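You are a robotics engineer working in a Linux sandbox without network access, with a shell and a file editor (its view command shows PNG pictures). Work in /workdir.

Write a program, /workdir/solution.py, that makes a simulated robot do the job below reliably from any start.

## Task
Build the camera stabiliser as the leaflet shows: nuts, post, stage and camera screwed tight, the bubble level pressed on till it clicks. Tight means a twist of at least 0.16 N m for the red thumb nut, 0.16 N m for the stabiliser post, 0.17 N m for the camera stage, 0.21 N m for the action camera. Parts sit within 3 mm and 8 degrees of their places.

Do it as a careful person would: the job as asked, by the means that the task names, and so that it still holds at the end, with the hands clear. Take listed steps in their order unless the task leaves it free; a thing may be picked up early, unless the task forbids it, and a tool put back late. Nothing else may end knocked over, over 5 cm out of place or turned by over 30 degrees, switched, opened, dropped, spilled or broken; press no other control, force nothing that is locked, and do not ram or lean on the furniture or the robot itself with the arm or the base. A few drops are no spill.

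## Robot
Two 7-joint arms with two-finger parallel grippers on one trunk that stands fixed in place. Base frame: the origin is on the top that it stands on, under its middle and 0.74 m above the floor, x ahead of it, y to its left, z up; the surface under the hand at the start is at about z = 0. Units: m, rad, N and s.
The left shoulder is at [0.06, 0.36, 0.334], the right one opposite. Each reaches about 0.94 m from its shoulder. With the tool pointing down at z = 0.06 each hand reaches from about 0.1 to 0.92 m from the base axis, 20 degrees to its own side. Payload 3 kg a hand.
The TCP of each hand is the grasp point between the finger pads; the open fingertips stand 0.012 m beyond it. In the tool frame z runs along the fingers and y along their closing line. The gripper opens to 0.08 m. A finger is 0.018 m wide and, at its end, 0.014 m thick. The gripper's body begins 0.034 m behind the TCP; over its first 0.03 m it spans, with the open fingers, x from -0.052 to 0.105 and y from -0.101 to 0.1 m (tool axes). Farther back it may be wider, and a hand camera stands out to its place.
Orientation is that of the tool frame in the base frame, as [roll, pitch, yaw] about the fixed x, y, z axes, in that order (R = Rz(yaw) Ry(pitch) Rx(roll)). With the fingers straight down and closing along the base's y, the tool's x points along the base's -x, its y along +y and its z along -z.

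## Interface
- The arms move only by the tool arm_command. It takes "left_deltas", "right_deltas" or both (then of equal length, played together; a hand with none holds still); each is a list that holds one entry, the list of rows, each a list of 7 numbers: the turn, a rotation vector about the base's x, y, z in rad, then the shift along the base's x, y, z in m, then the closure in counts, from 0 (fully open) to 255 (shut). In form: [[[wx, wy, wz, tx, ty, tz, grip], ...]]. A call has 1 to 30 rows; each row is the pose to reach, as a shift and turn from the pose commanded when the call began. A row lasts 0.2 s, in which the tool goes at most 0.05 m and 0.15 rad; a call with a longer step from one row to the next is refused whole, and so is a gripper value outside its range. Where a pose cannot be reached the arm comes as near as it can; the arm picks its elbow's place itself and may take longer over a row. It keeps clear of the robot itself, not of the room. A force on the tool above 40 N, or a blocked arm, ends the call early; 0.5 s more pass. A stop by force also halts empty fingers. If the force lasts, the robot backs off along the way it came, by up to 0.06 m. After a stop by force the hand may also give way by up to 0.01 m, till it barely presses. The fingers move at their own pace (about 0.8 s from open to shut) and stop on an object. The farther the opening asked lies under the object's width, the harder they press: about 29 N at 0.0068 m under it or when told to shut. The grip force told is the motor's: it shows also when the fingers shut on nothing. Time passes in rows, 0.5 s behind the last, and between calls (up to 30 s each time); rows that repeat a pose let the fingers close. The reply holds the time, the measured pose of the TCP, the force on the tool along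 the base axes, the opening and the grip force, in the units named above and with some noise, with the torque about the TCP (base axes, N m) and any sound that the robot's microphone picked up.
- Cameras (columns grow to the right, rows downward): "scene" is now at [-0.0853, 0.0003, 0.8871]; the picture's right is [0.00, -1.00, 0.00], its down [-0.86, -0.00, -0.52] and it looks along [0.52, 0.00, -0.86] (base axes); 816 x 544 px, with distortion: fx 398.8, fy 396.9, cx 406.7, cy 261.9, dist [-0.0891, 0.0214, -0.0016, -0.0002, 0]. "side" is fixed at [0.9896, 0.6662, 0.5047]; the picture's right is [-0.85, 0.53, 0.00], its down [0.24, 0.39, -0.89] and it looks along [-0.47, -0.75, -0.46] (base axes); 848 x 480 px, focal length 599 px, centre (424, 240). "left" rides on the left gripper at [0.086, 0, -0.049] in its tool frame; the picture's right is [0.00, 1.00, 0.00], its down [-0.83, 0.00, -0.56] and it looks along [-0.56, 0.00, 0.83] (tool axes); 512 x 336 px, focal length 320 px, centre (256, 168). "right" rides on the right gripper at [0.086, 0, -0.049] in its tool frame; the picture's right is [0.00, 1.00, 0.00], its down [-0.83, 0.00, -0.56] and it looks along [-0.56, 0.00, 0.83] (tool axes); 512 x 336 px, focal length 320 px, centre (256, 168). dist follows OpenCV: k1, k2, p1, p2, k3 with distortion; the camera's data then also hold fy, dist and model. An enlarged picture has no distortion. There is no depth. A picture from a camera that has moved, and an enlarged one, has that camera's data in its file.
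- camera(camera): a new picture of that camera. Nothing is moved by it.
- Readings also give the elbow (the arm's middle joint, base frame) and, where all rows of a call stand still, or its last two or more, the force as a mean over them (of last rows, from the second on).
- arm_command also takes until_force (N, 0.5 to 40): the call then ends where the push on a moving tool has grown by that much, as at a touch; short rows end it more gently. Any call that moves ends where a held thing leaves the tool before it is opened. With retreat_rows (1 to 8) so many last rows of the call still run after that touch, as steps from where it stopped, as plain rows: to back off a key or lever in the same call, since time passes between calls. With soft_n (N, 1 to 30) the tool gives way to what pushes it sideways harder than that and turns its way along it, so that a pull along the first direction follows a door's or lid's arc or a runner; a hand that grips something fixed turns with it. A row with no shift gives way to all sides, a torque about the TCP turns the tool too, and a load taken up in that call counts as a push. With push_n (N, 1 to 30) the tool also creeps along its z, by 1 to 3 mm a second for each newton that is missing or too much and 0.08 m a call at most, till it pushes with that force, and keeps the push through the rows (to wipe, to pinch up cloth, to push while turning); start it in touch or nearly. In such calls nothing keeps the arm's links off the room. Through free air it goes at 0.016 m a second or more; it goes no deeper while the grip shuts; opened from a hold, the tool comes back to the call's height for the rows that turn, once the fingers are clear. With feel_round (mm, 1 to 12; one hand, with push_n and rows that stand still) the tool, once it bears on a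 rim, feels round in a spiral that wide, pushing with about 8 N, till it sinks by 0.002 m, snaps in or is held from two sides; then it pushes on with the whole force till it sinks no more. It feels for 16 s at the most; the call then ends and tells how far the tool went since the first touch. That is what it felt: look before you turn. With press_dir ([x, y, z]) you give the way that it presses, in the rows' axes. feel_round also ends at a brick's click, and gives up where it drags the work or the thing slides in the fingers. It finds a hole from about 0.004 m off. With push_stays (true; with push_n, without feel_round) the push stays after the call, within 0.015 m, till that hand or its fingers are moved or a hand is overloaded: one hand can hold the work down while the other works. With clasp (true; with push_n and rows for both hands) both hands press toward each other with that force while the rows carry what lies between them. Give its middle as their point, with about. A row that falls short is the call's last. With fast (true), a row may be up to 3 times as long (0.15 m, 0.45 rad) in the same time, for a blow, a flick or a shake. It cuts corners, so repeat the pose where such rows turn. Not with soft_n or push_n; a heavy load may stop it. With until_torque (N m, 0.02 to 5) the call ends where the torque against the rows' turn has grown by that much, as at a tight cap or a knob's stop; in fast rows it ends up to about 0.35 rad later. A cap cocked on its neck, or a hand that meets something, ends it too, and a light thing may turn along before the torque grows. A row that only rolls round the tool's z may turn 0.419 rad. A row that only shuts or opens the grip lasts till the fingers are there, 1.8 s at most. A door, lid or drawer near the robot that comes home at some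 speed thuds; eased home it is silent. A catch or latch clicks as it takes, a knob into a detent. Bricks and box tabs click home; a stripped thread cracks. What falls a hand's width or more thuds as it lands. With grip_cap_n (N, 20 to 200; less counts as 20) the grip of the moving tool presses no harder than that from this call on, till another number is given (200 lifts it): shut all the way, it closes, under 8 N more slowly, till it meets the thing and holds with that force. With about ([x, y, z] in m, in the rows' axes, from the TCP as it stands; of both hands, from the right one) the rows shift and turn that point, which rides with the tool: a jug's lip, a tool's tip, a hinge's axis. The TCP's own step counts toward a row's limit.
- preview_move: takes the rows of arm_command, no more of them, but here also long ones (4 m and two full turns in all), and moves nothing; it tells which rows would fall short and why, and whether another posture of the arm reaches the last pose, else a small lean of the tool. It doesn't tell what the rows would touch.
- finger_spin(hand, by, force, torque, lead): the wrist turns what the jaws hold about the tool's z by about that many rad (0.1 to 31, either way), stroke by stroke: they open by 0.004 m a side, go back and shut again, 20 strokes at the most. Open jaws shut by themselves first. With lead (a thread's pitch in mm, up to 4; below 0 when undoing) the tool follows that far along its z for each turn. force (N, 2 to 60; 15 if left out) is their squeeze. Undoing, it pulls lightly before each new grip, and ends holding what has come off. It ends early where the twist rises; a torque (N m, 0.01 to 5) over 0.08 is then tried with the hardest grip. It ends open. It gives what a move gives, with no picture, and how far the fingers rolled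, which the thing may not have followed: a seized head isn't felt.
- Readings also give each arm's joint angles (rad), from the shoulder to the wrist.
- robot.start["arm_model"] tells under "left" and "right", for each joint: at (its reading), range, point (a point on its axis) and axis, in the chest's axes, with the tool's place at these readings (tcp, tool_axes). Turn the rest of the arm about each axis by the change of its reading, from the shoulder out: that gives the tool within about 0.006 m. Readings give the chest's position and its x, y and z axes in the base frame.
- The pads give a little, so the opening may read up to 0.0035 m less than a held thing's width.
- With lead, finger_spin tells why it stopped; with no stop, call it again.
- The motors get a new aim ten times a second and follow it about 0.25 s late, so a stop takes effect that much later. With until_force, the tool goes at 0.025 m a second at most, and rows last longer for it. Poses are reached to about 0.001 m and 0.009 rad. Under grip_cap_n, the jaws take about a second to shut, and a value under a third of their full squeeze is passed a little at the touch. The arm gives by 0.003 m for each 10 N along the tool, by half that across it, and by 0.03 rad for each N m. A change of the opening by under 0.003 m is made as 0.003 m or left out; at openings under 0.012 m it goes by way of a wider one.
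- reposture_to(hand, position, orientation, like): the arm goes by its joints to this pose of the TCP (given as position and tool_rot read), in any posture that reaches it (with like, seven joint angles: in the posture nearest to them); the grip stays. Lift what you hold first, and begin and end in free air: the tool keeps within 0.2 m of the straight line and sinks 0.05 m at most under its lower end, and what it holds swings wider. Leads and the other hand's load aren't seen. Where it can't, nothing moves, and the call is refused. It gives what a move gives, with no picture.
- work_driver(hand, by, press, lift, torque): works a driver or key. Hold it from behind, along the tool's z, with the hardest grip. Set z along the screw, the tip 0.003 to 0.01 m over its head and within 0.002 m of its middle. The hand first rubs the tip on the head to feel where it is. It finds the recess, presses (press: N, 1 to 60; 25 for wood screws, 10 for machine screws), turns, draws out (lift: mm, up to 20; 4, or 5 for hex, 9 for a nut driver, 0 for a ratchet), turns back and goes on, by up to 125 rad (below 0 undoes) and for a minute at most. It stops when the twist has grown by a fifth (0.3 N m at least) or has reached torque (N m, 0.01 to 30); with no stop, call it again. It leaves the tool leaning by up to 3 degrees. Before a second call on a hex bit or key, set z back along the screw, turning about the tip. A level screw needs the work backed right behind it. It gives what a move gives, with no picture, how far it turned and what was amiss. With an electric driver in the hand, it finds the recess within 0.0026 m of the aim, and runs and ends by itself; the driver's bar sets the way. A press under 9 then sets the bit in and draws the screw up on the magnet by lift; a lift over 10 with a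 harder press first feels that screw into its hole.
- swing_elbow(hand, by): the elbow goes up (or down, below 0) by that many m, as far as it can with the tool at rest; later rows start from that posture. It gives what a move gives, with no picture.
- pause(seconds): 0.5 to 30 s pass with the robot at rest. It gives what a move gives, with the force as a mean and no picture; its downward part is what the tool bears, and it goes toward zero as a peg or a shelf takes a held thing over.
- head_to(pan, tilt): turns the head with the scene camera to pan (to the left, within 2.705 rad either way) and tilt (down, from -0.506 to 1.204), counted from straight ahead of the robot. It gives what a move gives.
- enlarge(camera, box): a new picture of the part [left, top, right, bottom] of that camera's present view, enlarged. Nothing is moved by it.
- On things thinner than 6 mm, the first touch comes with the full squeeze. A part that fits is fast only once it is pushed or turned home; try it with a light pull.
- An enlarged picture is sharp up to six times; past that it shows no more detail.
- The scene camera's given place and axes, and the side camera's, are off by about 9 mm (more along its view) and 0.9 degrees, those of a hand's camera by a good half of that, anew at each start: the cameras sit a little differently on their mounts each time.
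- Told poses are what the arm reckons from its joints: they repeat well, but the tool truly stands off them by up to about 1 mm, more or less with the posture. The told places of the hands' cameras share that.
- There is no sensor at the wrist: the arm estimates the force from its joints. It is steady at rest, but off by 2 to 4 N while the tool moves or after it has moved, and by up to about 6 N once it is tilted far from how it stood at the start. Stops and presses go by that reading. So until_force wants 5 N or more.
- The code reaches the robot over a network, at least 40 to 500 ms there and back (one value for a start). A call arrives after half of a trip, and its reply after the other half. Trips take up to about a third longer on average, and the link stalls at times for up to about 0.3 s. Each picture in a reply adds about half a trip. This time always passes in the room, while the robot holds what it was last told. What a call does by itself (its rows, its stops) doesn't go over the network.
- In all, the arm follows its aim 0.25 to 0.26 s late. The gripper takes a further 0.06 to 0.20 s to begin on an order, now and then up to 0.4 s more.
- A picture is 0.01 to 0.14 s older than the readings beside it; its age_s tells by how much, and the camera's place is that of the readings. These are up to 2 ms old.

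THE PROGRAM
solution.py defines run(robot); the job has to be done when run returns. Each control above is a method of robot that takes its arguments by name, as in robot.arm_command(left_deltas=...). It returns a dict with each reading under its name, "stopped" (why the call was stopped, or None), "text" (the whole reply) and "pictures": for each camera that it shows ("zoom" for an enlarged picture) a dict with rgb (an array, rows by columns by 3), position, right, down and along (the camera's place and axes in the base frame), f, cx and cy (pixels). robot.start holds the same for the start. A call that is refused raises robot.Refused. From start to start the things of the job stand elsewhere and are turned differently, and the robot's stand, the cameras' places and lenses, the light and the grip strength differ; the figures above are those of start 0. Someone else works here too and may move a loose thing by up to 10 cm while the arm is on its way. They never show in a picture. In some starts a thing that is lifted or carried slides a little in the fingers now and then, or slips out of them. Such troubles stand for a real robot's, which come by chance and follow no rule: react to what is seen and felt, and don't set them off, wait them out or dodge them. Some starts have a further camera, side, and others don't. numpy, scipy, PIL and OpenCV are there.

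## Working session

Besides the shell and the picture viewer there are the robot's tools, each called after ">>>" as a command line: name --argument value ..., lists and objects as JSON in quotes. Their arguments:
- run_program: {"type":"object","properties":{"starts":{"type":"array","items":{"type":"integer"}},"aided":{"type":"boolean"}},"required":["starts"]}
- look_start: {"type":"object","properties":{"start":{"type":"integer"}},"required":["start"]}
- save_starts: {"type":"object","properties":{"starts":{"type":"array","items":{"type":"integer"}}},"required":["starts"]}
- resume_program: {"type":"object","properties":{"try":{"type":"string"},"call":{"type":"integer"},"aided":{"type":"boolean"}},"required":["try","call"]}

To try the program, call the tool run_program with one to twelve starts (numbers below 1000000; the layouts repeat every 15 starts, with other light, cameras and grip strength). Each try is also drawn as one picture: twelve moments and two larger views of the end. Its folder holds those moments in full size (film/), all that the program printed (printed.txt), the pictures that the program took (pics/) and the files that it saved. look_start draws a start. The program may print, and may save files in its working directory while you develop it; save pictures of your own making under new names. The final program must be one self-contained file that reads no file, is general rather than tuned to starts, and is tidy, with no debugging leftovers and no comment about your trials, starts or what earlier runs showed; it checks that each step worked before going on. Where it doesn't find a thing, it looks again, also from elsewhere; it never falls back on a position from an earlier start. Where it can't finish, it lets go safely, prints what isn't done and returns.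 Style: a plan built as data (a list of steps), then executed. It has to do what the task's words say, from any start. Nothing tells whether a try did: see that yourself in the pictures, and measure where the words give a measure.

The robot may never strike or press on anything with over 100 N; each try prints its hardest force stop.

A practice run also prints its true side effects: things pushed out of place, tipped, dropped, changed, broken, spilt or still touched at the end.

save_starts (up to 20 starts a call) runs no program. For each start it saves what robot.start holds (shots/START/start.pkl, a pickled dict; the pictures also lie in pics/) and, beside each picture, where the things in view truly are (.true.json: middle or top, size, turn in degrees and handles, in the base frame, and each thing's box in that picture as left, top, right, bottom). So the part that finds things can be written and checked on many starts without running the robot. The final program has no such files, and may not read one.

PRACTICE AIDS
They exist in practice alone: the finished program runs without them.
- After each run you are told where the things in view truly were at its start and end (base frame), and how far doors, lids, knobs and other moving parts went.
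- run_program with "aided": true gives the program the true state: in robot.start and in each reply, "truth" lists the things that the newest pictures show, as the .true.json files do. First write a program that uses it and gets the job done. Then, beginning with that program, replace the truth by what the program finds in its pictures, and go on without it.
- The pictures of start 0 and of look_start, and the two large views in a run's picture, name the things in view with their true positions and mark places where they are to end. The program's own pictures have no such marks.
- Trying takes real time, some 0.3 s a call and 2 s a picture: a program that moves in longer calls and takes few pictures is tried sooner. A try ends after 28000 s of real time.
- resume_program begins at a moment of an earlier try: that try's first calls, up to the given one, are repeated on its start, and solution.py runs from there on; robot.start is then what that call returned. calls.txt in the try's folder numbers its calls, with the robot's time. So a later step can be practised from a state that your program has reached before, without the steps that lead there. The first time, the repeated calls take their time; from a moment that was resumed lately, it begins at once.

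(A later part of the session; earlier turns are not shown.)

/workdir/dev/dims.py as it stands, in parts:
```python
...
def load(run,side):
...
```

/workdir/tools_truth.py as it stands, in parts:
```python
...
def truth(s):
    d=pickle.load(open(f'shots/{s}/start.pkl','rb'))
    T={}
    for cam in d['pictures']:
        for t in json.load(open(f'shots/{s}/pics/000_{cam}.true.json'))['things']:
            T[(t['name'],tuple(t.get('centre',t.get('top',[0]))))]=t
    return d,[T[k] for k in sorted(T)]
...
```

```bash
cd /workdir; cat dev/load.py dev/t1.py dev/lib0.py dev/ik1.py
```

```text
import glob,os,pickle,sys,time
os.environ['OMP_NUM_THREADS']=os.environ['OPENBLAS_NUM_THREADS']='1'
exec(compile(''.join(open(f).read() for f in sorted(glob.glob('/workdir/src/[a-z]_*.py'))),'/workdir/tmp/all.py','exec'))
open('/workdir/tmp/all.py','w').write(''.join(open(f).read() for f in sorted(glob.glob('/workdir/src/[a-z]_*.py'))))
np.set_printoptions(precision=3,suppress=True,linewidth=200); cv2.setNumThreads(1)
def draw(view,things,scale=1,label=True,others=()):
    im=cv2.resize(view.rgb[...,::-1].clip(0,255).astype('u1'),None,fx=scale,fy=scale,interpolation=cv2.INTER_CUBIC)
    for t in things:
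        P,T=t.outline(view.eye,max(2.5*view.scale(t.centre)/scale,.5*MM)); P=P[view.in_sight(P,[o for o in (*things,*others) if o is not t])]
        for u in (view.project(P)+.5)*scale-.5: cv2.circle(im,(int(round(u[0])),int(round(u[1]))),0,(255,0,255),-1)
        u=view.project(t.centre)*scale
        if label and abs(u).max()<1e4: cv2.putText(im,'%s %.2f'%(t.kind.name[:5],t.score),(int(u[0])+15,int(u[1])-12),0,.4,(255,255,0),1)
    return im
def tile(ims,cols):
    ims=list(ims); h=max(i.shape[0] for i in ims); w=max(i.shape[1] for i in ims)
    ims=[np.pad(i,((0,h-i.shape[0]),(0,w-i.shape[1]),(0,0))) for i in ims]
    while len(ims)%cols: ims.append(np.zeros_like(ims[0]))
    return np.vstack([np.hstack(ims[i:i+cols]) for i in range(0,len(ims),cols)])
exec(open('dev/load.py').read())
Y0={1:-.1,6:-.1,8:-.1,13:-.1,14:-.1,7:.1,9:.1}
for s in map(int,sys.argv[1:]):
    t0=time.process_time()
    st,log=pickle.load(open(f'runs/013_start{s}/log.pkl','rb')); y0=Y0.get(s%15,0)
    V=[View(l[1],Pose(),None) for l in log[1:4]]
    col=V[0].colour_at(np.array([[x,y,0] for x in np.linspace(.4,.6,9) for y in np.linspace(-.2,.2,17)]))
    for v in V: v.mat_colour=col
    B=Bench(); ahead=lambda P:(abs(P[...,0]-.5)<.25)&(abs(P[...,1])<.4)
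    B.mat=B.candidates(V[0],MAT,V[0].middle_of('mat',grid((.3,.7,.01),(-.55,.55,.01),0)),[])[0]
    sheet=Thing(Kind("sheet",MAT.solids[:1]),B.mat.pose)
    mount=fit([sheet],[v.only('mat') for v in V[1:]],(40,25,15,8,4,3),(30,30,0,0,0,5),mount=True)
    for v in V: v.pose=v.told@mount
    B.mat.pose=sheet.pose
    foot,=B.recognise(V[:1],{FOOT:1},ahead,[B.mat]); fit([foot],V[1:],(3,2,2),(10,10,0,0,0,2)); foot.score=likeness(foot,V[1:])
    lf=B.candidates(V[0],LEAFLET,V[0].middle_of('paper',grid((.1,.3,.005),(-.27,.27,.005),.14)),[])[:1]
    t1=time.process_time()
    F=B.recognise(V[1:],{PEG:1,**{k:k.count for k in PARTS}},B.in_area,[B.mat,foot,*lf])
    off=np.array([.495,y0,.012])-foot.pose.p
    print(s,'t %.1f %.1f'%(t1-t0,time.process_time()-t1),'mat %.2f foot %.2f'%(B.mat.score,foot.score),(off*1000).round(),B.mat.pose.p+off,[(l.pose.p+off,round(l.pose.yaw/DEG),round(float(l.score),2)) for l in lf])
    rep=[]; used=set()
    for t in log[1][2]:
        c=[f for f in F if f.kind.name==t['name']]
        if t['name'] not in [k.name for k in PARTS]: continue
        f=min(c,key=lambda f:norm(f.centre+off-t['centre'])) if c else None
        if f is None or norm(f.centre+off-t['centre'])>.015: rep.append('MISS %s %s t%d'%(t['name'],t['centre'],t['tilt'])); continue
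        used.add(f); e=norm(f.centre+off-t['centre'])/MM; tl=f.pose.tilt/DEG
        if f.kind.reversible: tl=min(tl,180-tl)
        if e>7 or abs(tl-t['tilt'])>10 or f.score<.3: rep.append('%s e%.0f t%d/%d s%.2f'%(t['name'][:9],e,tl,t['tilt'],f.score))
    print('    ',rep,['FALSE %s %.2f %s'%(f.kind.name,f.score,f.centre) for f in F if f not in used and f.kind is not PEG],[(f.pose.p+off,round(float(f.score),2)) for f in F if f.kind is PEG])
    cv2.imwrite(f'tmp/s{s}.png',tile([draw(v,[B.mat,foot,*lf,*F]) for v in (V[2],V[1])],2))
import numpy as np, pickle, time
from scipy.spatial.transform import Rotation as Rot
def rz(a): return Rot.from_rotvec([0,0,a]).as_matrix()
def ry(a): return Rot.from_rotvec([0,a,0]).as_matrix()
def rx(a): return Rot.from_rotvec([a,0,0]).as_matrix()
DOWN=np.diag([-1.,1,-1])
D=np.deg2rad
T0=time.time(); np.set_printoptions(suppress=True)
CAMP=np.array([0.086,0,-0.049]); CAMA=np.array([-0.5622,0,0.827])
class Arm:
    def __init__(s,robot,side):
        s.robot=robot; s.side=side; s.read(robot.start); s.sync(); s.grip=0 if s.gap>0.078 else 255
    def read(s,r):
        s.r=r
        s.mp=np.array(r[s.side+'_position']); s.mR=Rot.from_euler('xyz',r[s.side+'_tool_rot']).as_matrix()
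        s.F=np.array(r[s.side+'_wrist_force']); s.T=np.array(r[s.side+'_ft_torque']); s.gap=r[s.side+'_finger_gap']; s.gf=r[s.side+'_grip_force']; s.q=np.array(r[s.side+'_joint angles'])
    def sync(s): s.p=s.mp.copy(); s.R=s.mR.copy()
    def show(s,tag=''):
        t=s.r['text'].split('\n'); extra=[l for l in t if not l.startswith(('left_','right_','chest','head pan','time','left joints','right joints'))]
        print(tag,s.side[0],'wall %.0f'%(time.time()-T0),'t',s.r.get('time'),(s.mp*1000).round(1),'yaw %.1f'%s.yaw(),'F',s.F,'T',s.T,'gap',s.gap,'gf',s.gf,' | '.join(extra).replace('the commanded pose','cp')[:150])
    def yaw(s): return np.rad2deg(Rot.from_matrix(s.mR@DOWN.T).as_euler('zyx')[0])
    def rows(s,rows,**kw):
        rows=[[float(x) for x in r] for r in rows]
        r=s.robot.arm_command(**{s.side+'_deltas':[rows]},**kw); s.read(r); s.grip=rows[-1][6]
        if r['stopped'] or 'push_n' in kw or 'soft_n' in kw: s.sync()
        else: s.p=s.p+rows[-1][3:6]; s.R=Rot.from_rotvec(rows[-1][:3]).as_matrix()@s.R
        return r
    def roll(s,a,dz=0,rate=0.41,**kw):
        n=int(np.ceil(abs(a)/rate)); return s.rows([[0,0,a*i/n,0,0,dz*i/n,s.grip] for i in range(1,n+1)],**kw)
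    def move(s,p=None,R=None,grip=None,step=0.04,astep=0.14,hold=0,**kw):
        p=s.p if p is None else np.array(p,float); R=s.R if R is None else R
        if grip is not None: s.grip=grip
        while True:
            d=p-s.p; w=Rot.from_matrix(R@s.R.T).as_rotvec()
            n=max(1,int(np.ceil(max(np.linalg.norm(d)/step,np.linalg.norm(w)/astep))))
            m=min(n,30-hold)
            rows=[[*(w*i/n),*(d*i/n),s.grip] for i in range(1,m+1)]
            if m==n: rows+=[rows[-1]]*hold
            r=s.robot.arm_command(**{s.side+'_deltas':[[[float(x) for x in row] for row in rows]]},**kw)
            s.read(r)
            if r['stopped'] or 'push_n' in kw: s.sync(); return r
            s.p=s.p+d*m/n; s.R=Rot.from_rotvec(w*m/n).as_matrix()@s.R
            if m==n: return r
    def aim(s,target,dist,yaw,tilt=0):
        R=rz(yaw)@ry(-tilt)@DOWN
        return np.array(target)-R@(CAMA*dist+CAMP),R
    def look(s,box=None):
        r=s.robot.camera(camera=s.side) if box is None else s.robot.enlarge(camera=s.side,box=[int(b) for b in box])
        s.last=r
        return r['pictures'][s.side if box is None else 'zoom']
def counts(gap): return float(np.clip(255*(1-gap/0.08),0,255))

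def zoomat(A,P,size):
    R=A.mR; c=A.mp+R@CAMP; al=R@CAMA; ri=R[:,1]; dn=np.cross(al,ri)
    v=np.array(P)-c; z=v@al; u=256+320.1*(v@ri)/z; w=168+320.1*(v@dn)/z
    h=min(167,max(28,320.1*size/z/2)); wd=h*512/336
    u=np.clip(u,wd,512-wd); w=np.clip(w,h,336-h)
    return A.look([u-wd,w-h,u+wd,w+h])
def call(A,name,tag='',**kw):
    r=getattr(A.robot,name)(hand=A.side,**kw); A.read(r); A.sync(); A.show(tag or name); A.grip=counts(A.gap); return r
def pick(A,x,y,z,w,yaw=0,up=0.12,**kw):
    R=rz(D(yaw))@DOWN
    A.move([*A.p[:2],max(A.p[2],up)]); A.move([x,y,max(A.p[2],up)],R,grip=counts(min(0.08,w+0.02)))
    A.move([x,y,z+0.02]); A.move([x,y,z],step=0.01,hold=1,until_force=8); 
    A.move(grip=255,hold=2,**kw); A.show('gripped')
    A.move([x,y,up]); A.show('lifted')
def lower(A,x,y,z0,z1,f=8):
    A.move([x,y,A.p[2]]); A.move([x,y,z0],hold=1); A.show('above')
    A.move([x,y,z1],step=0.004,until_force=f); A.show('down')
def release(A,w,up=0.12):
    A.move(grip=counts(min(0.08,w+0.012)),hold=1); A.move([*A.p[:2],up])
def frame(z,x):
    z=np.array(z,float); z/=np.linalg.norm(z); x=np.array(x,float); x-=z*(x@z); x/=np.linalg.norm(x); return np.column_stack([x,np.cross(z,x),z])
def exact(A,p):
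    A.move(p,hold=1); e=np.array(p)-A.mp; A.move(A.p+e); A.p=np.array(p,float)
def screw(A,w,n,tq):
    for i in range(n):
        r=A.roll(-4.6,-0.0009,until_torque=tq); A.show('fwd')
        if r['stopped']: break
        A.move(grip=counts(min(.08,w+0.008))); A.roll(4.6); A.move(grip=255)
import pickle,numpy as np
from scipy.spatial.transform import Rotation as Rot
from scipy.optimize import least_squares
np.set_printoptions(precision=3,suppress=True,linewidth=200)
am,log=pickle.load(open('runs/012_start10/log.pkl','rb'))
def rod(a,t):
    K=np.array([[0,-a[2],a[1]],[a[2],0,-a[0]],[-a[1],a[0],0]]); return np.eye(3)+np.sin(t)*K+(1-np.cos(t))*K@K
class Ch:
    def __init__(s,m):
        s.at=np.array(m['at']); s.ax=np.array(m['axis']); s.ax/=np.linalg.norm(s.ax,axis=1)[:,None]; s.pt=np.array(m['point'])+[0,0,.334]; s.tcp=np.array(m['tcp'])+[0,0,.334]; s.R=Rot.from_matrix(np.array(m['tool_axes']).T).as_matrix(); s.rg=np.array(m['range'])
    def fk(s,q):
        R=np.eye(3); p=np.zeros(3); A=[];P=[]
        for i in range(7):
            A.append(R@s.ax[i]); P.append(R@s.pt[i]+p)
            Ri=rod(s.ax[i],q[i]-s.at[i]); p=p+R@(s.pt[i]-Ri@s.pt[i]); R=R@Ri
        t=R@s.tcp+p; A=np.array(A); P=np.array(P)
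        return t,R@s.R,np.vstack([np.cross(A,t-P).T,A.T]),P
C={k:Ch(v) for k,v in am.items()}
def sim(l,w,k,rest,kl,n=12):
    c=C[l[0]]; q=l[1].copy(); p0,R0,p1,R1=l[2:6]; rv=Rot.from_matrix(R1@R0.T).as_rotvec()
    rows=max(np.linalg.norm(p1-p0)/.04,np.linalg.norm(rv)/.14)
    for i in range(1,n+1):
        p=p0+(p1-p0)*i/n; R=Rot.from_rotvec(rv*i/n).as_matrix()@R0
        for it in range(2 if i<n else 3):
            t,Rt,J,P=c.fk(q); e=np.r_[p-t,Rot.from_matrix(R@Rt.T).as_rotvec()]
            Jp=(J*w).T@np.linalg.inv((J*w)@J.T+1e-6*np.eye(6)); dq=Jp@e
            if it==0:
                mid=c.rg.mean(1); h=(c.rg[:,1]-c.rg[:,0])/2; u=(q-mid)/h
                g=k*(rest-q)-kl*u**5
                dq+=(np.eye(7)-Jp@J)@g*rows/n
            q=q+dq
    return q
if __name__=='__main__':
    print('fk err',max(np.linalg.norm(C[l[0]].fk(l[6])[0]-l[7]) for l in log))
    def err(*a): return np.array([np.linalg.norm(C[l[0]].fk(sim(l,*a))[3][3]-C[l[0]].fk(l[6])[3][3]) for l in log])
    rest=np.array([0,-.3,0,2.2,0,1.1,0])
    for k in (0,.01,.03,.1): e=err(np.ones(7),k,rest,0); print(k,e.mean(),e.max())
    print(err(np.ones(7),0,rest,0))
    def res(x): 
        return np.concatenate([sim(l,np.exp(np.r_[0,x[:6]]),x[6],np.r_[x[7],-.3,x[8],2.2,x[9],1.1,x[10]],x[11],6)-l[6] for l in log])
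    r=least_squares(res,np.r_[np.zeros(6),.01,0,0,0,0,0],loss='soft_l1',f_scale=.05,max_nfev=15); x=r.x; print(x)
    e=err(np.exp(np.r_[0,x[:6]]),x[6],np.r_[x[7],-.3,x[8],2.2,x[9],1.1,x[10]],x[11]); print(e,e.mean())
```

View /workdir/start0/pics/000_scene.png

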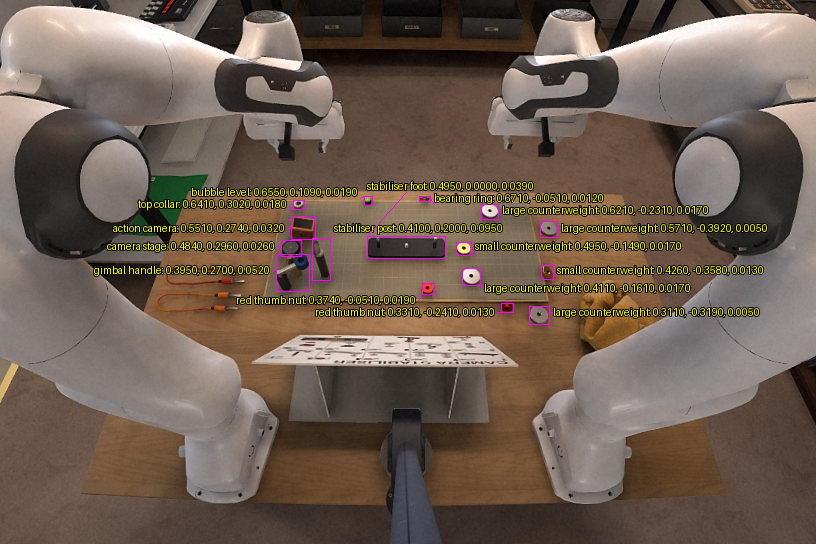

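View /workdir/start0/pics/000_side.png

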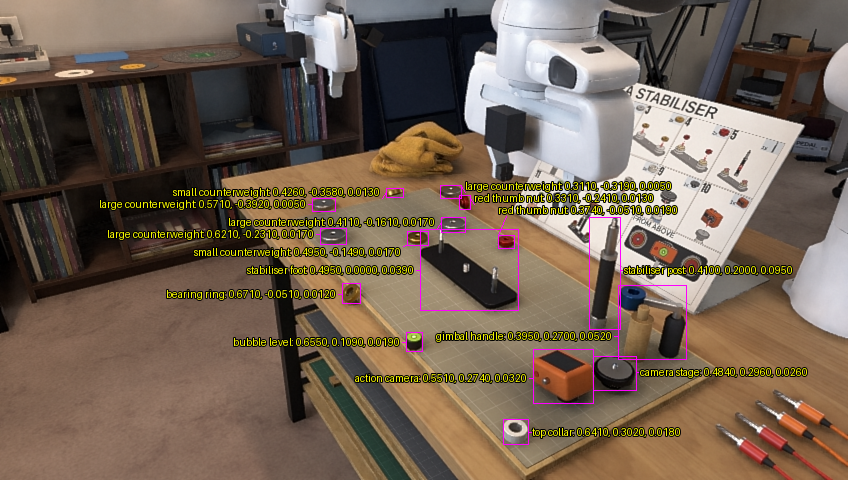

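```bash
cd /workdir; python -c "
import pickle,numpy as np
np.set_printoptions(precision=3,suppress=True,linewidth=200)
st,log=pickle.load(open('runs/013_start15/log.pkl','rb'))
print(st.keys()); 
for k,v in st['arm_model']['left'].items(): print(k,np.array(v))
for k,v in st['arm_model']['right'].items(): print(k,np.array(v))
print(st['text'][:1500]); print(log[1][2][:3])
print({k:(v if k!='rgb' else v.shape) for k,v in st['pictures']['left'].items()})
"; cat dev/e8.py | head -60; ls tmp | head -100
```

```text
dict_keys(['stopped', 'text', 'time', 'left_position', 'left_tool_rot', 'left_wrist_force', 'left_ft_torque', 'left_finger_gap', 'left_grip_force', 'left_joint angles', 'left_elbow', 'right_position', 'right_tool_rot', 'right_wrist_force', 'right_ft_torque', 'right_finger_gap', 'right_grip_force', 'right_joint angles', 'right_elbow', 'chest position', 'chest axes', 'head pan, tilt', 'truth', 'arm_model'])
at [ 0.354  0.22   0.079  1.969 -0.022  0.956  0.446]
range [[-2.862  2.862]
 [-1.728  1.728]
 [-2.862  2.862]
 [ 0.105  3.037]
 [-2.862  2.862]
 [-0.576  3.124]
 [-3.648  2.077]]
point [[0.06  0.36  0.   ]
 [0.06  0.36  0.   ]
 [0.125 0.336 0.308]
 [0.198 0.302 0.29 ]
 [0.524 0.149 0.136]
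 [0.524 0.149 0.136]
 [0.604 0.111 0.028]]
axis [[ 0.     0.    -1.   ]
 [ 0.347  0.938  0.   ]
 [-0.205  0.076 -0.976]
 [ 0.418  0.908 -0.017]
 [-0.737  0.35   0.579]
 [ 0.43   0.903  0.001]
 [ 0.002 -0.002  1.   ]]
slides [False False False False False False False]
tcp [ 0.604  0.112 -0.072]
tool_axes [[-1.    -0.002  0.002]
 [-0.002  1.     0.002]
 [-0.002  0.002 -1.   ]]
at [ 0.101 -0.365  0.179  2.392  0.072  1.112  0.237]
range [[-2.862  2.862]
 [-1.728  1.728]
 [-2.862  2.862]
 [ 0.105  3.037]
 [-2.862  2.862]
 [-0.576  3.124]
 [-3.648  2.077]]
point [[ 0.06  -0.36   0.   ]
 [ 0.06  -0.36   0.   ]
 [-0.052 -0.371  0.295]
 [ 0.022 -0.349  0.324]
 [ 0.39  -0.254  0.227]
 [ 0.39  -0.254  0.227]
 [ 0.476 -0.234  0.12 ]]
axis [[ 0.     0.     1.   ]
 [-0.1    0.995  0.   ]
 [-0.355 -0.036  0.934]
 [-0.264  0.962 -0.064]
 [ 0.871  0.21  -0.444]
 [-0.234  0.972  0.001]
 [-0.001  0.    -1.   ]]
slides [False False False False False False False]
tcp [ 0.476 -0.234  0.02 ]
tool_axes [[-1.     0.001  0.001]
 [ 0.001  1.     0.   ]
 [-0.001  0.    -1.   ]]
time: 0.0
left_position: [0.6037, 0.1114, 0.2623]
left_tool_rot: [3.14, -0.002, -3.14]
left_wrist_force: [0.1, -0.1, 0.1]
left_ft_torque: [0.02, 0.0, 0.01]
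left_finger_gap: 0.08
left_grip_force: 0.1
left_joint angles: [0.354, 0.22, 0.079, 1.969, -0.023, 0.956, 0.445]
left_elbow: [0.1979, 0.302, 0.6241]
right_position: [0.4756, -0.2335, 0.3544]
right_tool_rot: [-3.141, -0.001, 3.14]
right_wrist_force: [0.0, 0.0, 0.0]
right_ft_torque: [0.01, 0.0, -0.01]
right_finger_gap: 0.08
right_grip_force: 0.1
right_joint angles: [0.101, -0.365, 0.18, 2.391, 0.072, 1.112, 0.237]
right_elbow: [0.0219, -0.3489, 0.6579]
chest position: [0.0002, 0.0, 0.334]
chest axes: [[1.0, 0.0, 0.0], [0.0, 1.0, 0.0], [0.0, 0.0, 1.0]]
head pan, tilt: [-0.105, 0.991]
[{'name': 'large counterweight', 'centre': [0.311, -0.319, 0.005], 'size': [0.046, 0.044, 0.01], 'yaw': -131.0, 'tilt': 0, 'foot_top_z': [0.0, 0.01]}, {'name': 'large counterweight', 'centre': [0.411, -0.161, 0.017], 'size': [0.046, 0.044, 0.01], 'yaw': -104.0, 'tilt': 0, 'foot_top_z': [0.012, 0.022]}, {'name': 'small counterweight', 'centre': [0.495, -0.149, 0.017], 'size': [0.036, 0.034, 0.009], 'yaw': 82.0, 'tilt': 0, 'foot_top_z': [0.012, 0.021]}]
def run(robot):
    L=Arm(robot,'left'); B=Arm(robot,'right'); log=[]
    rng=np.random.default_rng(1)
    for A,sg,O in ((B,-1,L),(L,1,B)):
        O.move([0.4,-sg*0.55,0.4],DOWN)
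        for i in range(22):
            p=np.array([rng.uniform(.32,.65),sg*rng.uniform(-.05,.42),rng.uniform(.3,.36)])
            az=rng.uniform(-np.pi,np.pi); tl=D(rng.choice([0,0,20,45,65])); 
            if tl>0.5: az=D(rng.uniform(-20,40))+(0 if sg>0 else np.pi)+np.pi*(rng.random()<0); 
            R=Rot.from_rotvec(-tl*np.array([np.cos(az),np.sin(az),0])).as_matrix()@rz(-sg*D(rng.uniform(-60,110)))@DOWN
            q0,p0,R0,t0=A.q.copy(),A.p.copy(),A.R.copy(),A.r['time']
            r=A.move(p,R); log.append((A.side,q0,p0,R0,p,R,A.q.copy(),A.mp.copy(),A.mR.copy(),r['time']-t0))
            if np.linalg.norm(A.mp-p)>0.004: A.show('short'); A.sync()
            if i%7==6: q=A.q.copy(); A.read(robot.pause(seconds=2)); print('drift',A.q-q)
    pickle.dump((robot.start['arm_model'],log),open('log.pkl','wb'))
    L.move([0.45,0.45,0.35],DOWN)
    for rate,fast in ((0.41,False),(0.44,True)):
        L.roll(1.9-L.q[6]); L.show('r'); L.roll(-5.4,rate=rate,fast=fast); L.show('rolled'); print(L.q)
    L.roll(2.5)
    try:
        rows=[[*Rot.from_rotvec([0,0,0.14*i]).as_rotvec(),0,0,0.001*i,0] for i in range(1,4)]; L.rows(rows); L.show('x')
        rows=[[*Rot.from_matrix(rz(-0.14*i)).as_rotvec(),0,0,0.001*i,0] for i in range(1,26)]; L.rows(rows); L.show('wrap')
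    except robot.Refused as e: print('refused',e)
    L.roll(3); L.rows([[0,0,0,0,0,0,100]]+[[0,0,-.41*i,0,0,0,100] for i in range(1,8)]+[[0,0,-.41*7,0,0,0,120]]); L.show('combo')
    try: L.rows([[0,0,.41*i,0,0,-0.0001*i,120] for i in range(1,8)]); L.show('lead')
    except robot.Refused as e: print('refused',e)
    r=robot.arm_command(left_deltas=[[[0,0,0,0,0,0.0,120]]]); print(r['text'])
    print(robot.preview_move(left_deltas=[[[0,0,0,0.5,0,0,0]]]))
all.png
all.py
fix.pkl
h0.png
h1.png
h2.png
m.png
m2.png
o1.txt
o2.txt
s15.png
s16.png
s17.png
s18.png
s19.png
s20.png
s21.png
s22.png
s23.png
s24.png
s25.png
s26.png
x.pyTraceback (most recent call last):
  File "<string>", line 9, in <module>
    print({k:(v if k!='rgb' else v.shape) for k,v in st['pictures']['left'].items()})
                                                     ~~^^^^^^^^^^^^
KeyError: 'pictures'
```

```bash
cd /workdir; cat tools_truth.py; python - <<'E'
import pickle,json,glob
Y0={1:-.1,6:-.1,8:-.1,13:-.1,14:-.1,7:.1,9:.1}
for s in range(15):
    items={}
    try:
        st,log=pickle.load(open(f'runs/013_start{s+15}/log.pkl','rb')); T=log[1][2]
    except Exception as e:
        T=[]
        for f in glob.glob(f'shots/{s}/pics/*.true.json'):
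            d=json.load(open(f)); d=d['things'] if isinstance(d,dict) and 'things' in d else d
            T+=d
    for t in T: items[(t['name'],tuple(t['centre']))]=t
    y0=Y0.get(s,0)
    print(s,y0,'; '.join('%s(%d,%d,%d%s)'%(t['name'].split()[-1][:4] if 'weight' not in t['name'] else t['name'][0].upper(),t['centre'][0]*1000,(t['centre'][1]-y0)*1000,t['centre'][2]*1000,(' t%d y%d'%(t['tilt'],t['yaw']) if t['tilt'] else '')) for t in sorted(items.values(),key=lambda t:t['name']) if 'foot' not in t['name'] and 'post' not in t['name']))
E
```

```text
import json,pickle,sys
def truth(s):
    d=pickle.load(open(f'shots/{s}/start.pkl','rb'))
    T={}
    for cam in d['pictures']:
        for t in json.load(open(f'shots/{s}/pics/000_{cam}.true.json'))['things']:
            T[(t['name'],tuple(t.get('centre',t.get('top',[0]))))]=t
    return d,[T[k] for k in sorted(T)]
if __name__=='__main__':
  for s in map(int,sys.argv[1:]):
    d,T=truth(s)
    print('--- start',s, len(d['pictures']), d['left_position'], d['right_position'], d['head pan, tilt'])
    out=[]
    for t in T:
        if 'yaw' not in t: out.append(str(t)); continue
        out.append('%s %s y%d t%d'%(t['name'][:3]+t['name'].split()[1][:2],','.join(str(int(round(c*1000))) for c in t['centre']),t['yaw'],t['tilt']))
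    print(' | '.join(out))Traceback (most recent call last):
  File "<stdin>", line 14, in <module>
  File "<stdin>", line 14, in <genexpr>
KeyError: 'tilt'
```

```bash
cd /workdir; python - <<'E'
import cv2,numpy as np,pickle
ims=[]
for s in range(15,27):
    st,log=pickle.load(open(f'runs/013_start{s}/log.pkl','rb'))
    im=log[1][1]['rgb'][...,::-1]; h,w=im.shape[:2]
    im=im[int(h*.12):int(h*.78),int(w*.1):int(w*.9)].copy(); cv2.putText(im,str(s-15),(5,25),0,.8,(0,255,255),2)
    ims.append(im)
cv2.imwrite('tmp/all.png',np.vstack([np.hstack(ims[i:i+3]) for i in range(0,12,3)])); print(ims[0].shape)
E
```

```text
(357, 653, 3)
```

```bash
cd /workdir; python - <<'E'
import pickle,json,glob
from tools_truth import truth
Y0={1:-.1,6:-.1,8:-.1,13:-.1,14:-.1,7:.1,9:.1}
L={}
for s in range(15):
    items={}
    try:
        st,log=pickle.load(open(f'runs/013_start{s+15}/log.pkl','rb')); T=log[1][2]
    except Exception as e:
        T=truth(s)[1]
    for t in T:
        if 'tilt' in t: items[(t['name'],tuple(t['centre']))]=t
        else: print('   other',t)
    y0=Y0.get(s,0); L[s]=list(items.values())
    print(s,y0,'; '.join('%s(%d,%d,%d%s)'%(t['name'].split()[-1][:4] if 'weight' not in t['name'] else t['name'][0].upper(),t['centre'][0]*1000,(t['centre'][1]-y0)*1000,t['centre'][2]*1000,(' t%d y%d'%(t['tilt'],t['yaw']) if t['tilt'] else '')) for t in sorted(items.values(),key=lambda t:t['name']) if 'foot' not in t['name'] and 'post' not in t['name']))
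E
```

```text
   other {'name': 'tour t-shirt', 'centre': [0.286, -0.486, 0.035], 'corners': [[0.189, -0.484, 0.031], [0.304, -0.609, 0.005], [0.401, -0.516, 0.003], [0.235, -0.4, 0.059]], 'top_z': 0.103, 'own_corners': [[0.262, -0.426, 0.001], [0.309, -0.477, 0.001], [0.275, -0.592, 0.001], [0.247, -0.511, 0.001]], 'lies_open': 0.17, 'neck': [0.264, -0.502, 0.077]}
0 0 came(551,274,32 t90 y89); ring(671,-51,12 t40 y-159); leve(655,109,19); stag(484,296,26); hand(395,270,52 t1 y-147); L(311,-319,5); L(411,-161,17); L(621,-231,17); L(571,-392,5); nut(374,-51,19); nut(331,-241,13 t90 y81); S(495,-149,17); S(426,-358,13 t30 y2); coll(641,302,18)
   other {'name': 'tour t-shirt', 'centre': [0.286, -0.586, 0.035], 'corners': [[0.189, -0.584, 0.031], [0.304, -0.709, 0.005], [0.401, -0.616, 0.003], [0.235, -0.5, 0.059]], 'top_z': 0.103, 'own_corners': [[0.262, -0.526, 0.001], [0.309, -0.577, 0.001], [0.275, -0.692, 0.001], [0.247, -0.611, 0.001]], 'lies_open': 0.17, 'neck': [0.264, -0.602, 0.077]}
1 -0.1 came(347,231,32 t90 y-121); ring(648,336,16); leve(607,32,19); stag(498,207,26); hand(480,274,26 t90 y-58); L(630,-194,17); L(332,-367,11 t16 y168); L(582,-405,5); L(585,-295,17); nut(613,-86,19); nut(486,-359,12 t50 y-59); S(376,-266,17); S(298,-273,5); coll(618,238,18)
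   other {'name': 'tour t-shirt', 'centre': [0.286, -0.486, 0.035], 'corners': [[0.189, -0.484, 0.031], [0.304, -0.609, 0.005], [0.401, -0.516, 0.003], [0.235, -0.4, 0.059]], 'top_z': 0.103, 'own_corners': [[0.262, -0.426, 0.001], [0.309, -0.477, 0.001], [0.275, -0.592, 0.001], [0.247, -0.511, 0.001]], 'lies_open': 0.17, 'neck': [0.264, -0.502, 0.077]}
2 0 came(560,176,32 t90 y-178); ring(521,341,16); leve(402,12,19); stag(382,78,26); hand(293,260,14 t90 y146); L(590,-55,17); L(472,-225,17); L(402,-356,15 t26 y-125); L(567,-416,5); nut(632,-372,7); nut(452,-132,19); S(303,-273,5); S(611,-164,17); coll(620,31,18)
   other {'name': 'tour t-shirt', 'centre': [0.286, -0.486, 0.035], 'corners': [[0.19, -0.484, 0.031], [0.304, -0.609, 0.005], [0.401, -0.516, 0.003], [0.235, -0.4, 0.059]], 'top_z': 0.103, 'own_corners': [[0.262, -0.426, 0.001], [0.309, -0.477, 0.001], [0.276, -0.592, 0.001], [0.247, -0.51, 0.001]], 'lies_open': 0.17, 'neck': [0.265, -0.502, 0.077]}
3 0 came(511,246,32 t90 y102); ring(640,161,16); leve(570,21,19); stag(390,111,26); hand(285,246,14 t90 y-170); L(641,-276,17); L(315,-53,5); L(420,-99,17); L(450,-397,5); nut(351,-320,19); nut(635,-130,19); S(526,-389,5); S(360,-126,17); coll(435,311,18)
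   other {'name': 'tour t-shirt', 'centre': [0.286, -0.486, 0.035], 'corners': [[0.189, -0.484, 0.031], [0.304, -0.609, 0.005], [0.401, -0.516, 0.003], [0.235, -0.4, 0.059]], 'top_z': 0.103, 'own_corners': [[0.262, -0.426, 0.001], [0.309, -0.477, 0.001], [0.275, -0.592, 0.001], [0.247, -0.511, 0.001]], 'lies_open': 0.17, 'neck': [0.264, -0.502, 0.077]}
4 0 came(532,161,32 t88 y36); ring(378,324,16); leve(636,15,19); stag(409,98,26); hand(307,241,15 t86 y24); L(464,-230,17); L(291,-277,5); L(338,-108,14 t25 y137); L(645,-184,17); nut(336,-356,10 t26 y-21); nut(645,-364,7); S(575,-354,14 t37 y-171); S(470,-314,17); coll(335,46,12 t34 y131)
   other {'name': 'tour t-shirt', 'centre': [0.286, -0.486, 0.035], 'corners': [[0.189, -0.484, 0.031], [0.304, -0.609, 0.005], [0.401, -0.516, 0.003], [0.235, -0.4, 0.059]], 'top_z': 0.103, 'own_corners': [[0.262, -0.426, 0.001], [0.309, -0.477, 0.001], [0.275, -0.592, 0.001], [0.247, -0.511, 0.001]], 'lies_open': 0.17, 'neck': [0.264, -0.502, 0.077]}
5 0 came(336,288,29 t90 y6); ring(545,301,16); leve(625,365,11 t89 y-6); stag(466,201,26); hand(296,151,14 t90 y161); L(574,-135,17); L(378,-227,17); L(624,-225,17); L(349,-72,17); nut(567,-300,19); nut(519,-370,7); S(419,-105,17); S(391,-167,17); coll(576,33,18)
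   other {'name': 'tour t-shirt', 'centre': [0.286, -0.586, 0.035], 'corners': [[0.19, -0.584, 0.031], [0.304, -0.709, 0.005], [0.401, -0.616, 0.003], [0.235, -0.5, 0.059]], 'top_z': 0.103, 'own_corners': [[0.262, -0.526, 0.001], [0.309, -0.577, 0.001], [0.276, -0.692, 0.001], [0.247, -0.61, 0.001]], 'lies_open': 0.17, 'neck': [0.265, -0.602, 0.077]}
6 -0.1 came(325,274,25 t90 y0); ring(352,36,16); leve(654,88,19); stag(483,157,26); hand(549,185,26 t90 y-3); L(637,-144,17); L(456,-145,17); L(390,-417,5); L(361,-130,17); nut(555,-94,19); nut(463,-225,19); S(620,-62,17); S(598,-400,5); coll(628,37,18)
   other {'name': 'orange patch lead', 'centre': [0.339, 0.65, 0.003], 'corners': [[0.323, 0.712, 0.002], [0.322, 0.571, 0.007], [0.358, 0.571, 0.007], [0.355, 0.712, 0.002]], 'top_z': 0.007}
7 0.1 came(559,184,32 t90 y139); ring(619,94,16); leve(637,346,19); stag(459,277,26); hand(292,187,14 t90 y-157); L(569,-391,5); L(423,-279,17); L(576,-243,17); L(347,-364,12 t20 y1); nut(423,-140,19); nut(462,-363,13 t90 y-178); S(612,-22,17); S(330,-67,11 t22 y152); coll(658,299,18)
   other {'name': 'tour t-shirt', 'centre': [0.286, -0.586, 0.035], 'corners': [[0.19, -0.584, 0.031], [0.304, -0.709, 0.005], [0.401, -0.616, 0.003], [0.235, -0.5, 0.059]], 'top_z': 0.103, 'own_corners': [[0.262, -0.526, 0.001], [0.309, -0.577, 0.001], [0.276, -0.692, 0.001], [0.247, -0.61, 0.001]], 'lies_open': 0.17, 'neck': [0.265, -0.602, 0.077]}
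8 -0.1 came(364,115,32 t89 y-44); ring(617,21,16); leve(686,140,11 t89 y113); stag(478,182,26); hand(560,174,26 t90 y146); L(369,-308,17); L(325,-200,11 t16 y178); L(471,-319,17); L(564,-189,17); nut(498,-394,7); nut(368,-127,19); S(553,-332,17); S(600,-48,17); coll(663,245,18)
   other {'name': 'orange patch lead', 'centre': [0.34, 0.65, 0.003], 'corners': [[0.324, 0.712, 0.002], [0.322, 0.571, 0.007], [0.358, 0.571, 0.007], [0.356, 0.712, 0.002]], 'top_z': 0.007}
9 0.1 came(506,153,32 t88 y-143); ring(643,103,16); leve(660,312,19); stag(354,146,26); hand(512,343,20 t90 y-86); L(392,-229,17); L(399,-22,17); L(321,-41,5); L(319,-303,5); nut(458,-279,19); nut(376,-137,19); S(508,-192,17); S(413,-359,12 t27 y-157); coll(557,-16,18)
   other {'name': 'tour t-shirt', 'centre': [0.286, -0.486, 0.035], 'corners': [[0.189, -0.484, 0.031], [0.304, -0.609, 0.005], [0.401, -0.516, 0.003], [0.235, -0.4, 0.059]], 'top_z': 0.103, 'own_corners': [[0.262, -0.426, 0.001], [0.309, -0.477, 0.001], [0.275, -0.592, 0.001], [0.247, -0.511, 0.001]], 'lies_open': 0.17, 'neck': [0.264, -0.502, 0.077]}
10 0 came(601,302,32 t90 y-51); ring(459,349,16); leve(631,54,19); stag(389,94,26); hand(568,165,26 t90 y-97); L(392,-93,17); L(374,-181,17); L(404,-250,17); L(608,-132,17); nut(463,-392,7); nut(566,-270,19); S(565,-338,17); S(650,-49,17); coll(671,98,13 t50 y57)
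   other {'name': 'tour t-shirt', 'centre': [0.286, -0.486, 0.035], 'corners': [[0.19, -0.484, 0.031], [0.304, -0.609, 0.005], [0.401, -0.516, 0.003], [0.235, -0.4, 0.059]], 'top_z': 0.103, 'own_corners': [[0.262, -0.426, 0.001], [0.309, -0.477, 0.001], [0.276, -0.592, 0.001], [0.247, -0.51, 0.001]], 'lies_open': 0.17, 'neck': [0.265, -0.502, 0.077]}
11 0 came(551,261,32 t90 y157); ring(664,218,16); leve(640,174,19); stag(534,161,26); hand(364,108,26 t90 y92); L(391,-92,17); L(359,-225,17); L(513,-280,17); L(591,-58,17); nut(627,-115,19); nut(643,-377,7); S(629,-192,17); S(372,-289,17); coll(561,10,18)
12 0 came(603,151,32 t90 y-25); ring(658,23,16); leve(585,46,19); stag(371,254,26); hand(307,121,15 t79 y25); L(371,-273,17); L(375,-393,5); L(385,-199,17); L(637,-135,17); nut(326,-185,7); nut(455,-199,19); S(313,-109,5); S(421,-99,17); coll(419,52,18)
   other {'name': 'tour t-shirt', 'centre': [0.286, -0.586, 0.035], 'corners': [[0.19, -0.584, 0.031], [0.304, -0.709, 0.005], [0.401, -0.616, 0.003], [0.235, -0.5, 0.059]], 'top_z': 0.103, 'own_corners': [[0.262, -0.526, 0.001], [0.309, -0.577, 0.001], [0.276, -0.692, 0.001], [0.247, -0.61, 0.001]], 'lies_open': 0.17, 'neck': [0.265, -0.602, 0.077], 'box': [138, 268, 244, 365]}
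13 -0.1 came(540,253,32 t90 y-48); ring(663,-131,16); leve(412,36,19); stag(358,114,26); hand(351,317,20 t90 y170); L(405,-295,17); L(474,-291,17); L(569,-143,17); L(614,-51,17); nut(387,-377,7); nut(475,-127,19); S(424,-50,17); S(647,-409,5); coll(674,192,12 t37 y-53)
14 -0.1 came(610,186,32 t90 y111); ring(674,164,11 t31 y155); leve(556,-17,19); stag(509,239,26); hand(408,147,26 t90 y29); L(278,-269,5); L(374,-104,17); L(416,-283,17); L(563,-214,17); nut(564,-326,19); nut(569,-69,19); S(625,-223,17); S(643,-42,17); coll(456,320,18)
```

View /workdir/tmp/all.png

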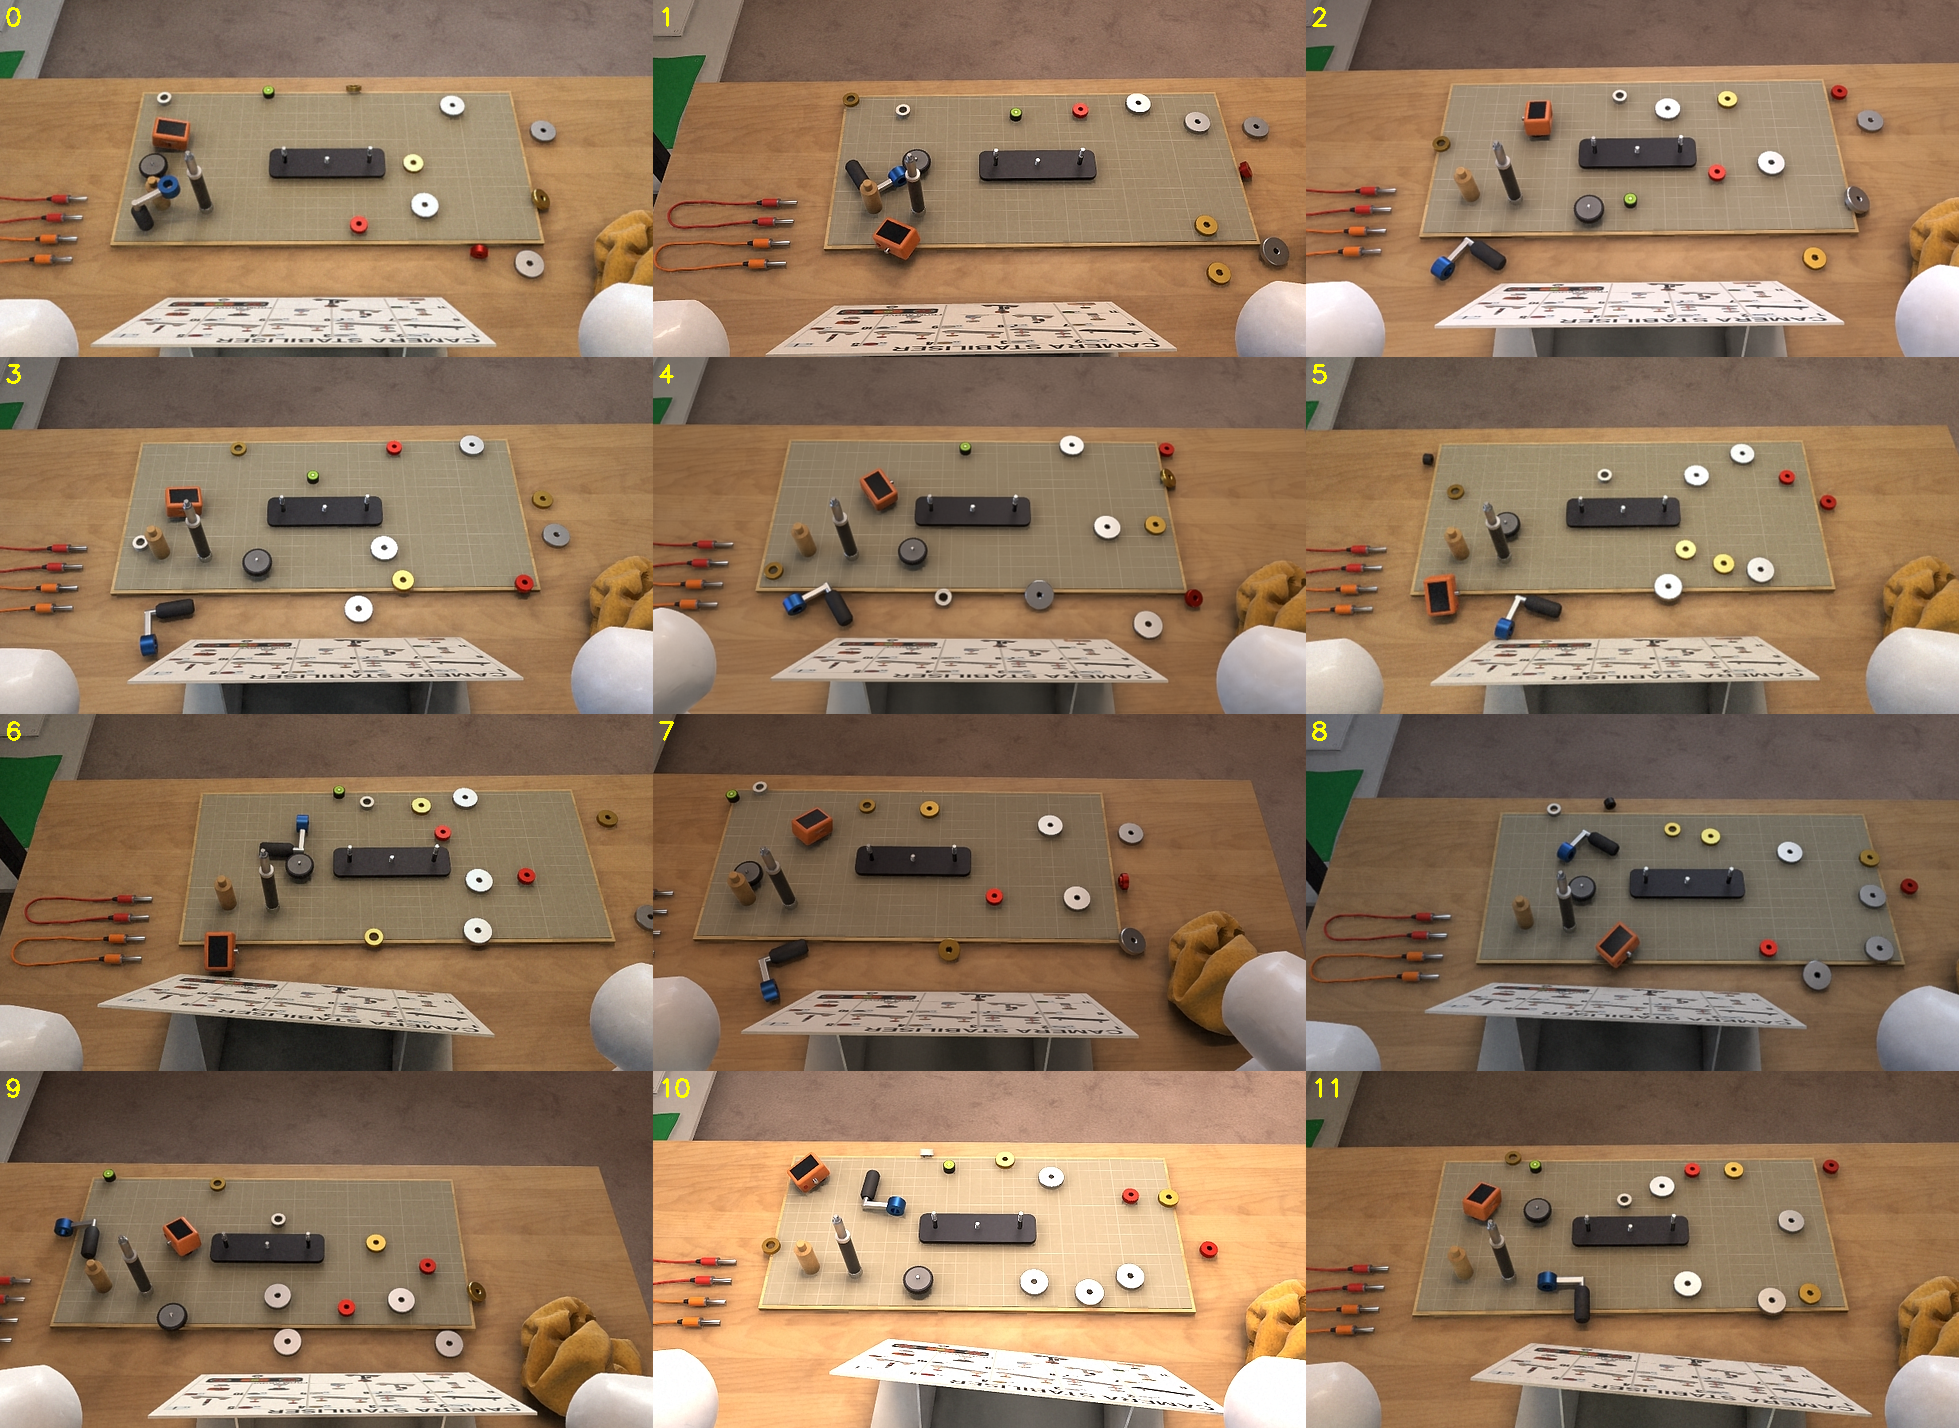

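```bash
cd /workdir; grep -l -i spin runs/*/printed.txt; for d in runs/007_start10 runs/008_start10; do echo == $d; grep -i -B1 -A1 'spin' $d/printed.txt | cut -c1-330 | head -24; done; grep -h -i spin dev/e*.py | head
```

```text
runs/007_start10/printed.txt
== runs/007_start10
felt right t 95.0 p [ 0.4943 -0.0723  0.076 ] F [ 2.9 -5.4  0.2] T [ 0.14  0.05 -0.07] gap 0.0262 gf 28.6 stop stopped in row 3 (right hand): it sank and bears again, or is held from two sides; the commanded pose is now the measured one ['the right tool went since the first touch: [0.0004, -0.0009, 0.0]', 'stopped in row 3 (righ
finger_spin right t 158.2 p [ 0.4904 -0.0721  0.0718] F [ 0.2 -1.6  0.9] T [-0.01  0.08 -0.11] gap 0.0413 gf 0.1 stop None ['fingers rolled: 17.628', 'strokes: 7']
finger_spin right t 220.3 p [ 0.4889 -0.0751  0.0683] F [ 0.2 -1.3  0.8] T [ 0.13 -0.04  0.03] gap 0.0413 gf 0.1 stop None ['fingers rolled: 15.708', 'strokes: 6']
finger_spin right t 268.1 p [ 0.4888 -0.0748  0.0662] F [-0.2 -1.2  0.7] T [0.11 0.04 0.05] gap 0.0416 gf 0.1 stop the twist at the wrist rose to the torque asked for ['fingers rolled: 7.086', 'strokes: 5', 'stopped: the twist at the wrist rose to the torque asked for']
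finger_spin right t 296.4 p [ 0.488  -0.075   0.0664] F [ 1.1 -1.3  0.6] T [ 0.1   0.2  -0.08] gap 0.041 gf 0.0 stop the twist at the wrist rose to the torque asked for ['fingers rolled: 2.862', 'strokes: 4', 'stopped: the twist at the wrist rose to the torque asked for']
== runs/008_start10
        r=call(A,'finger_spin',by=31,lead=1.25,torque=0.25)
```

```bash
cd /workdir; grep -h -E 'fwd|tight' runs/009_start10/printed.txt runs/010_start10/printed.txt runs/011_start10/printed.txt | cut -c1-210 | sed 's/wall [0-9]* //' | head -48
```

```text
fwd l t 239.3 [494.9   3.1 204.9] yaw 171.9 F [ 1.7  0.4 -0.7] T [-0.44  0.32 -0.06] gap 0.047 gf 28.4 
fwd l t 247.7 [495.    3.2 204.5] yaw -3.5 F [ 0.5 -0.3  0. ] T [ 0.02 -0.08 -0.15] gap 0.047 gf 29.0 stopped in row 5 (left hand): the torque grew by the amount asked; cp is now the measured one
fwd l t 270.4 [494.8   3.3 203.3] yaw 122.7 F [ 0.6 -0.8  1.1] T [ 0.03  0.02 -0.04] gap 0.047 gf 28.1 
fwd l t 280.4 [495.    3.2 201.8] yaw 122.9 F [ 1.2  0.6 -0.3] T [-0.07  0.1  -0.08] gap 0.047 gf 29.0 
fwd l t 289.8 [494.3   2.5 202.3] yaw 169.7 F [ 0.1  1.3 -0.1] T [-0.24  0.06 -0.08] gap 0.047 gf 28.0 stopped in row 12 (left hand): the torque grew by the amount asked; cp is now the measured one
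fwd l t 344.9 [495.3   2.7 247.9] yaw -109.9 F [-1.5  0.7 -3.3] T [-0.23  0.13 -0.12] gap 0.061 gf 26.5 
fwd l t 353.1 [495.1   1.7 247.9] yaw -110.3 F [ 0.  -3.   0.3] T [-0.08  0.24 -0.07] gap 0.061 gf 28.3 
fwd l t 361.5 [494.8   1.2 247.3] yaw -110.1 F [ 1.  -4.7 -1.4] T [-0.17  0.04  0.  ] gap 0.0608 gf 29.1 
fwd l t 370.6 [494.6   1.3 247. ] yaw -110.2 F [-0.3 -4.7 -1.2] T [0.03 0.05 0.07] gap 0.0605 gf 29.0 
fwd l t 379.8 [494.8   1.8 245.9] yaw -110.3 F [-0.5 -3.5 -0.1] T [-0.25  0.11  0.1 ] gap 0.0602 gf 28.5 
fwd l t 389.2 [494.7   1.5 245.6] yaw -110.1 F [ 0.5 -3.5 -0.5] T [ 0.    0.38 -0.01] gap 0.0599 gf 29.0 
fwd l t 396.8 [495.9   2.2 244.7] yaw -27.2 F [ 0.1 -0.5 -2.5] T [-0.05 -0.36  0.26] gap 0.0602 gf 18.5 stopped in row 6 (left hand): the torque grew by the amount asked; cp is now the measured one
```

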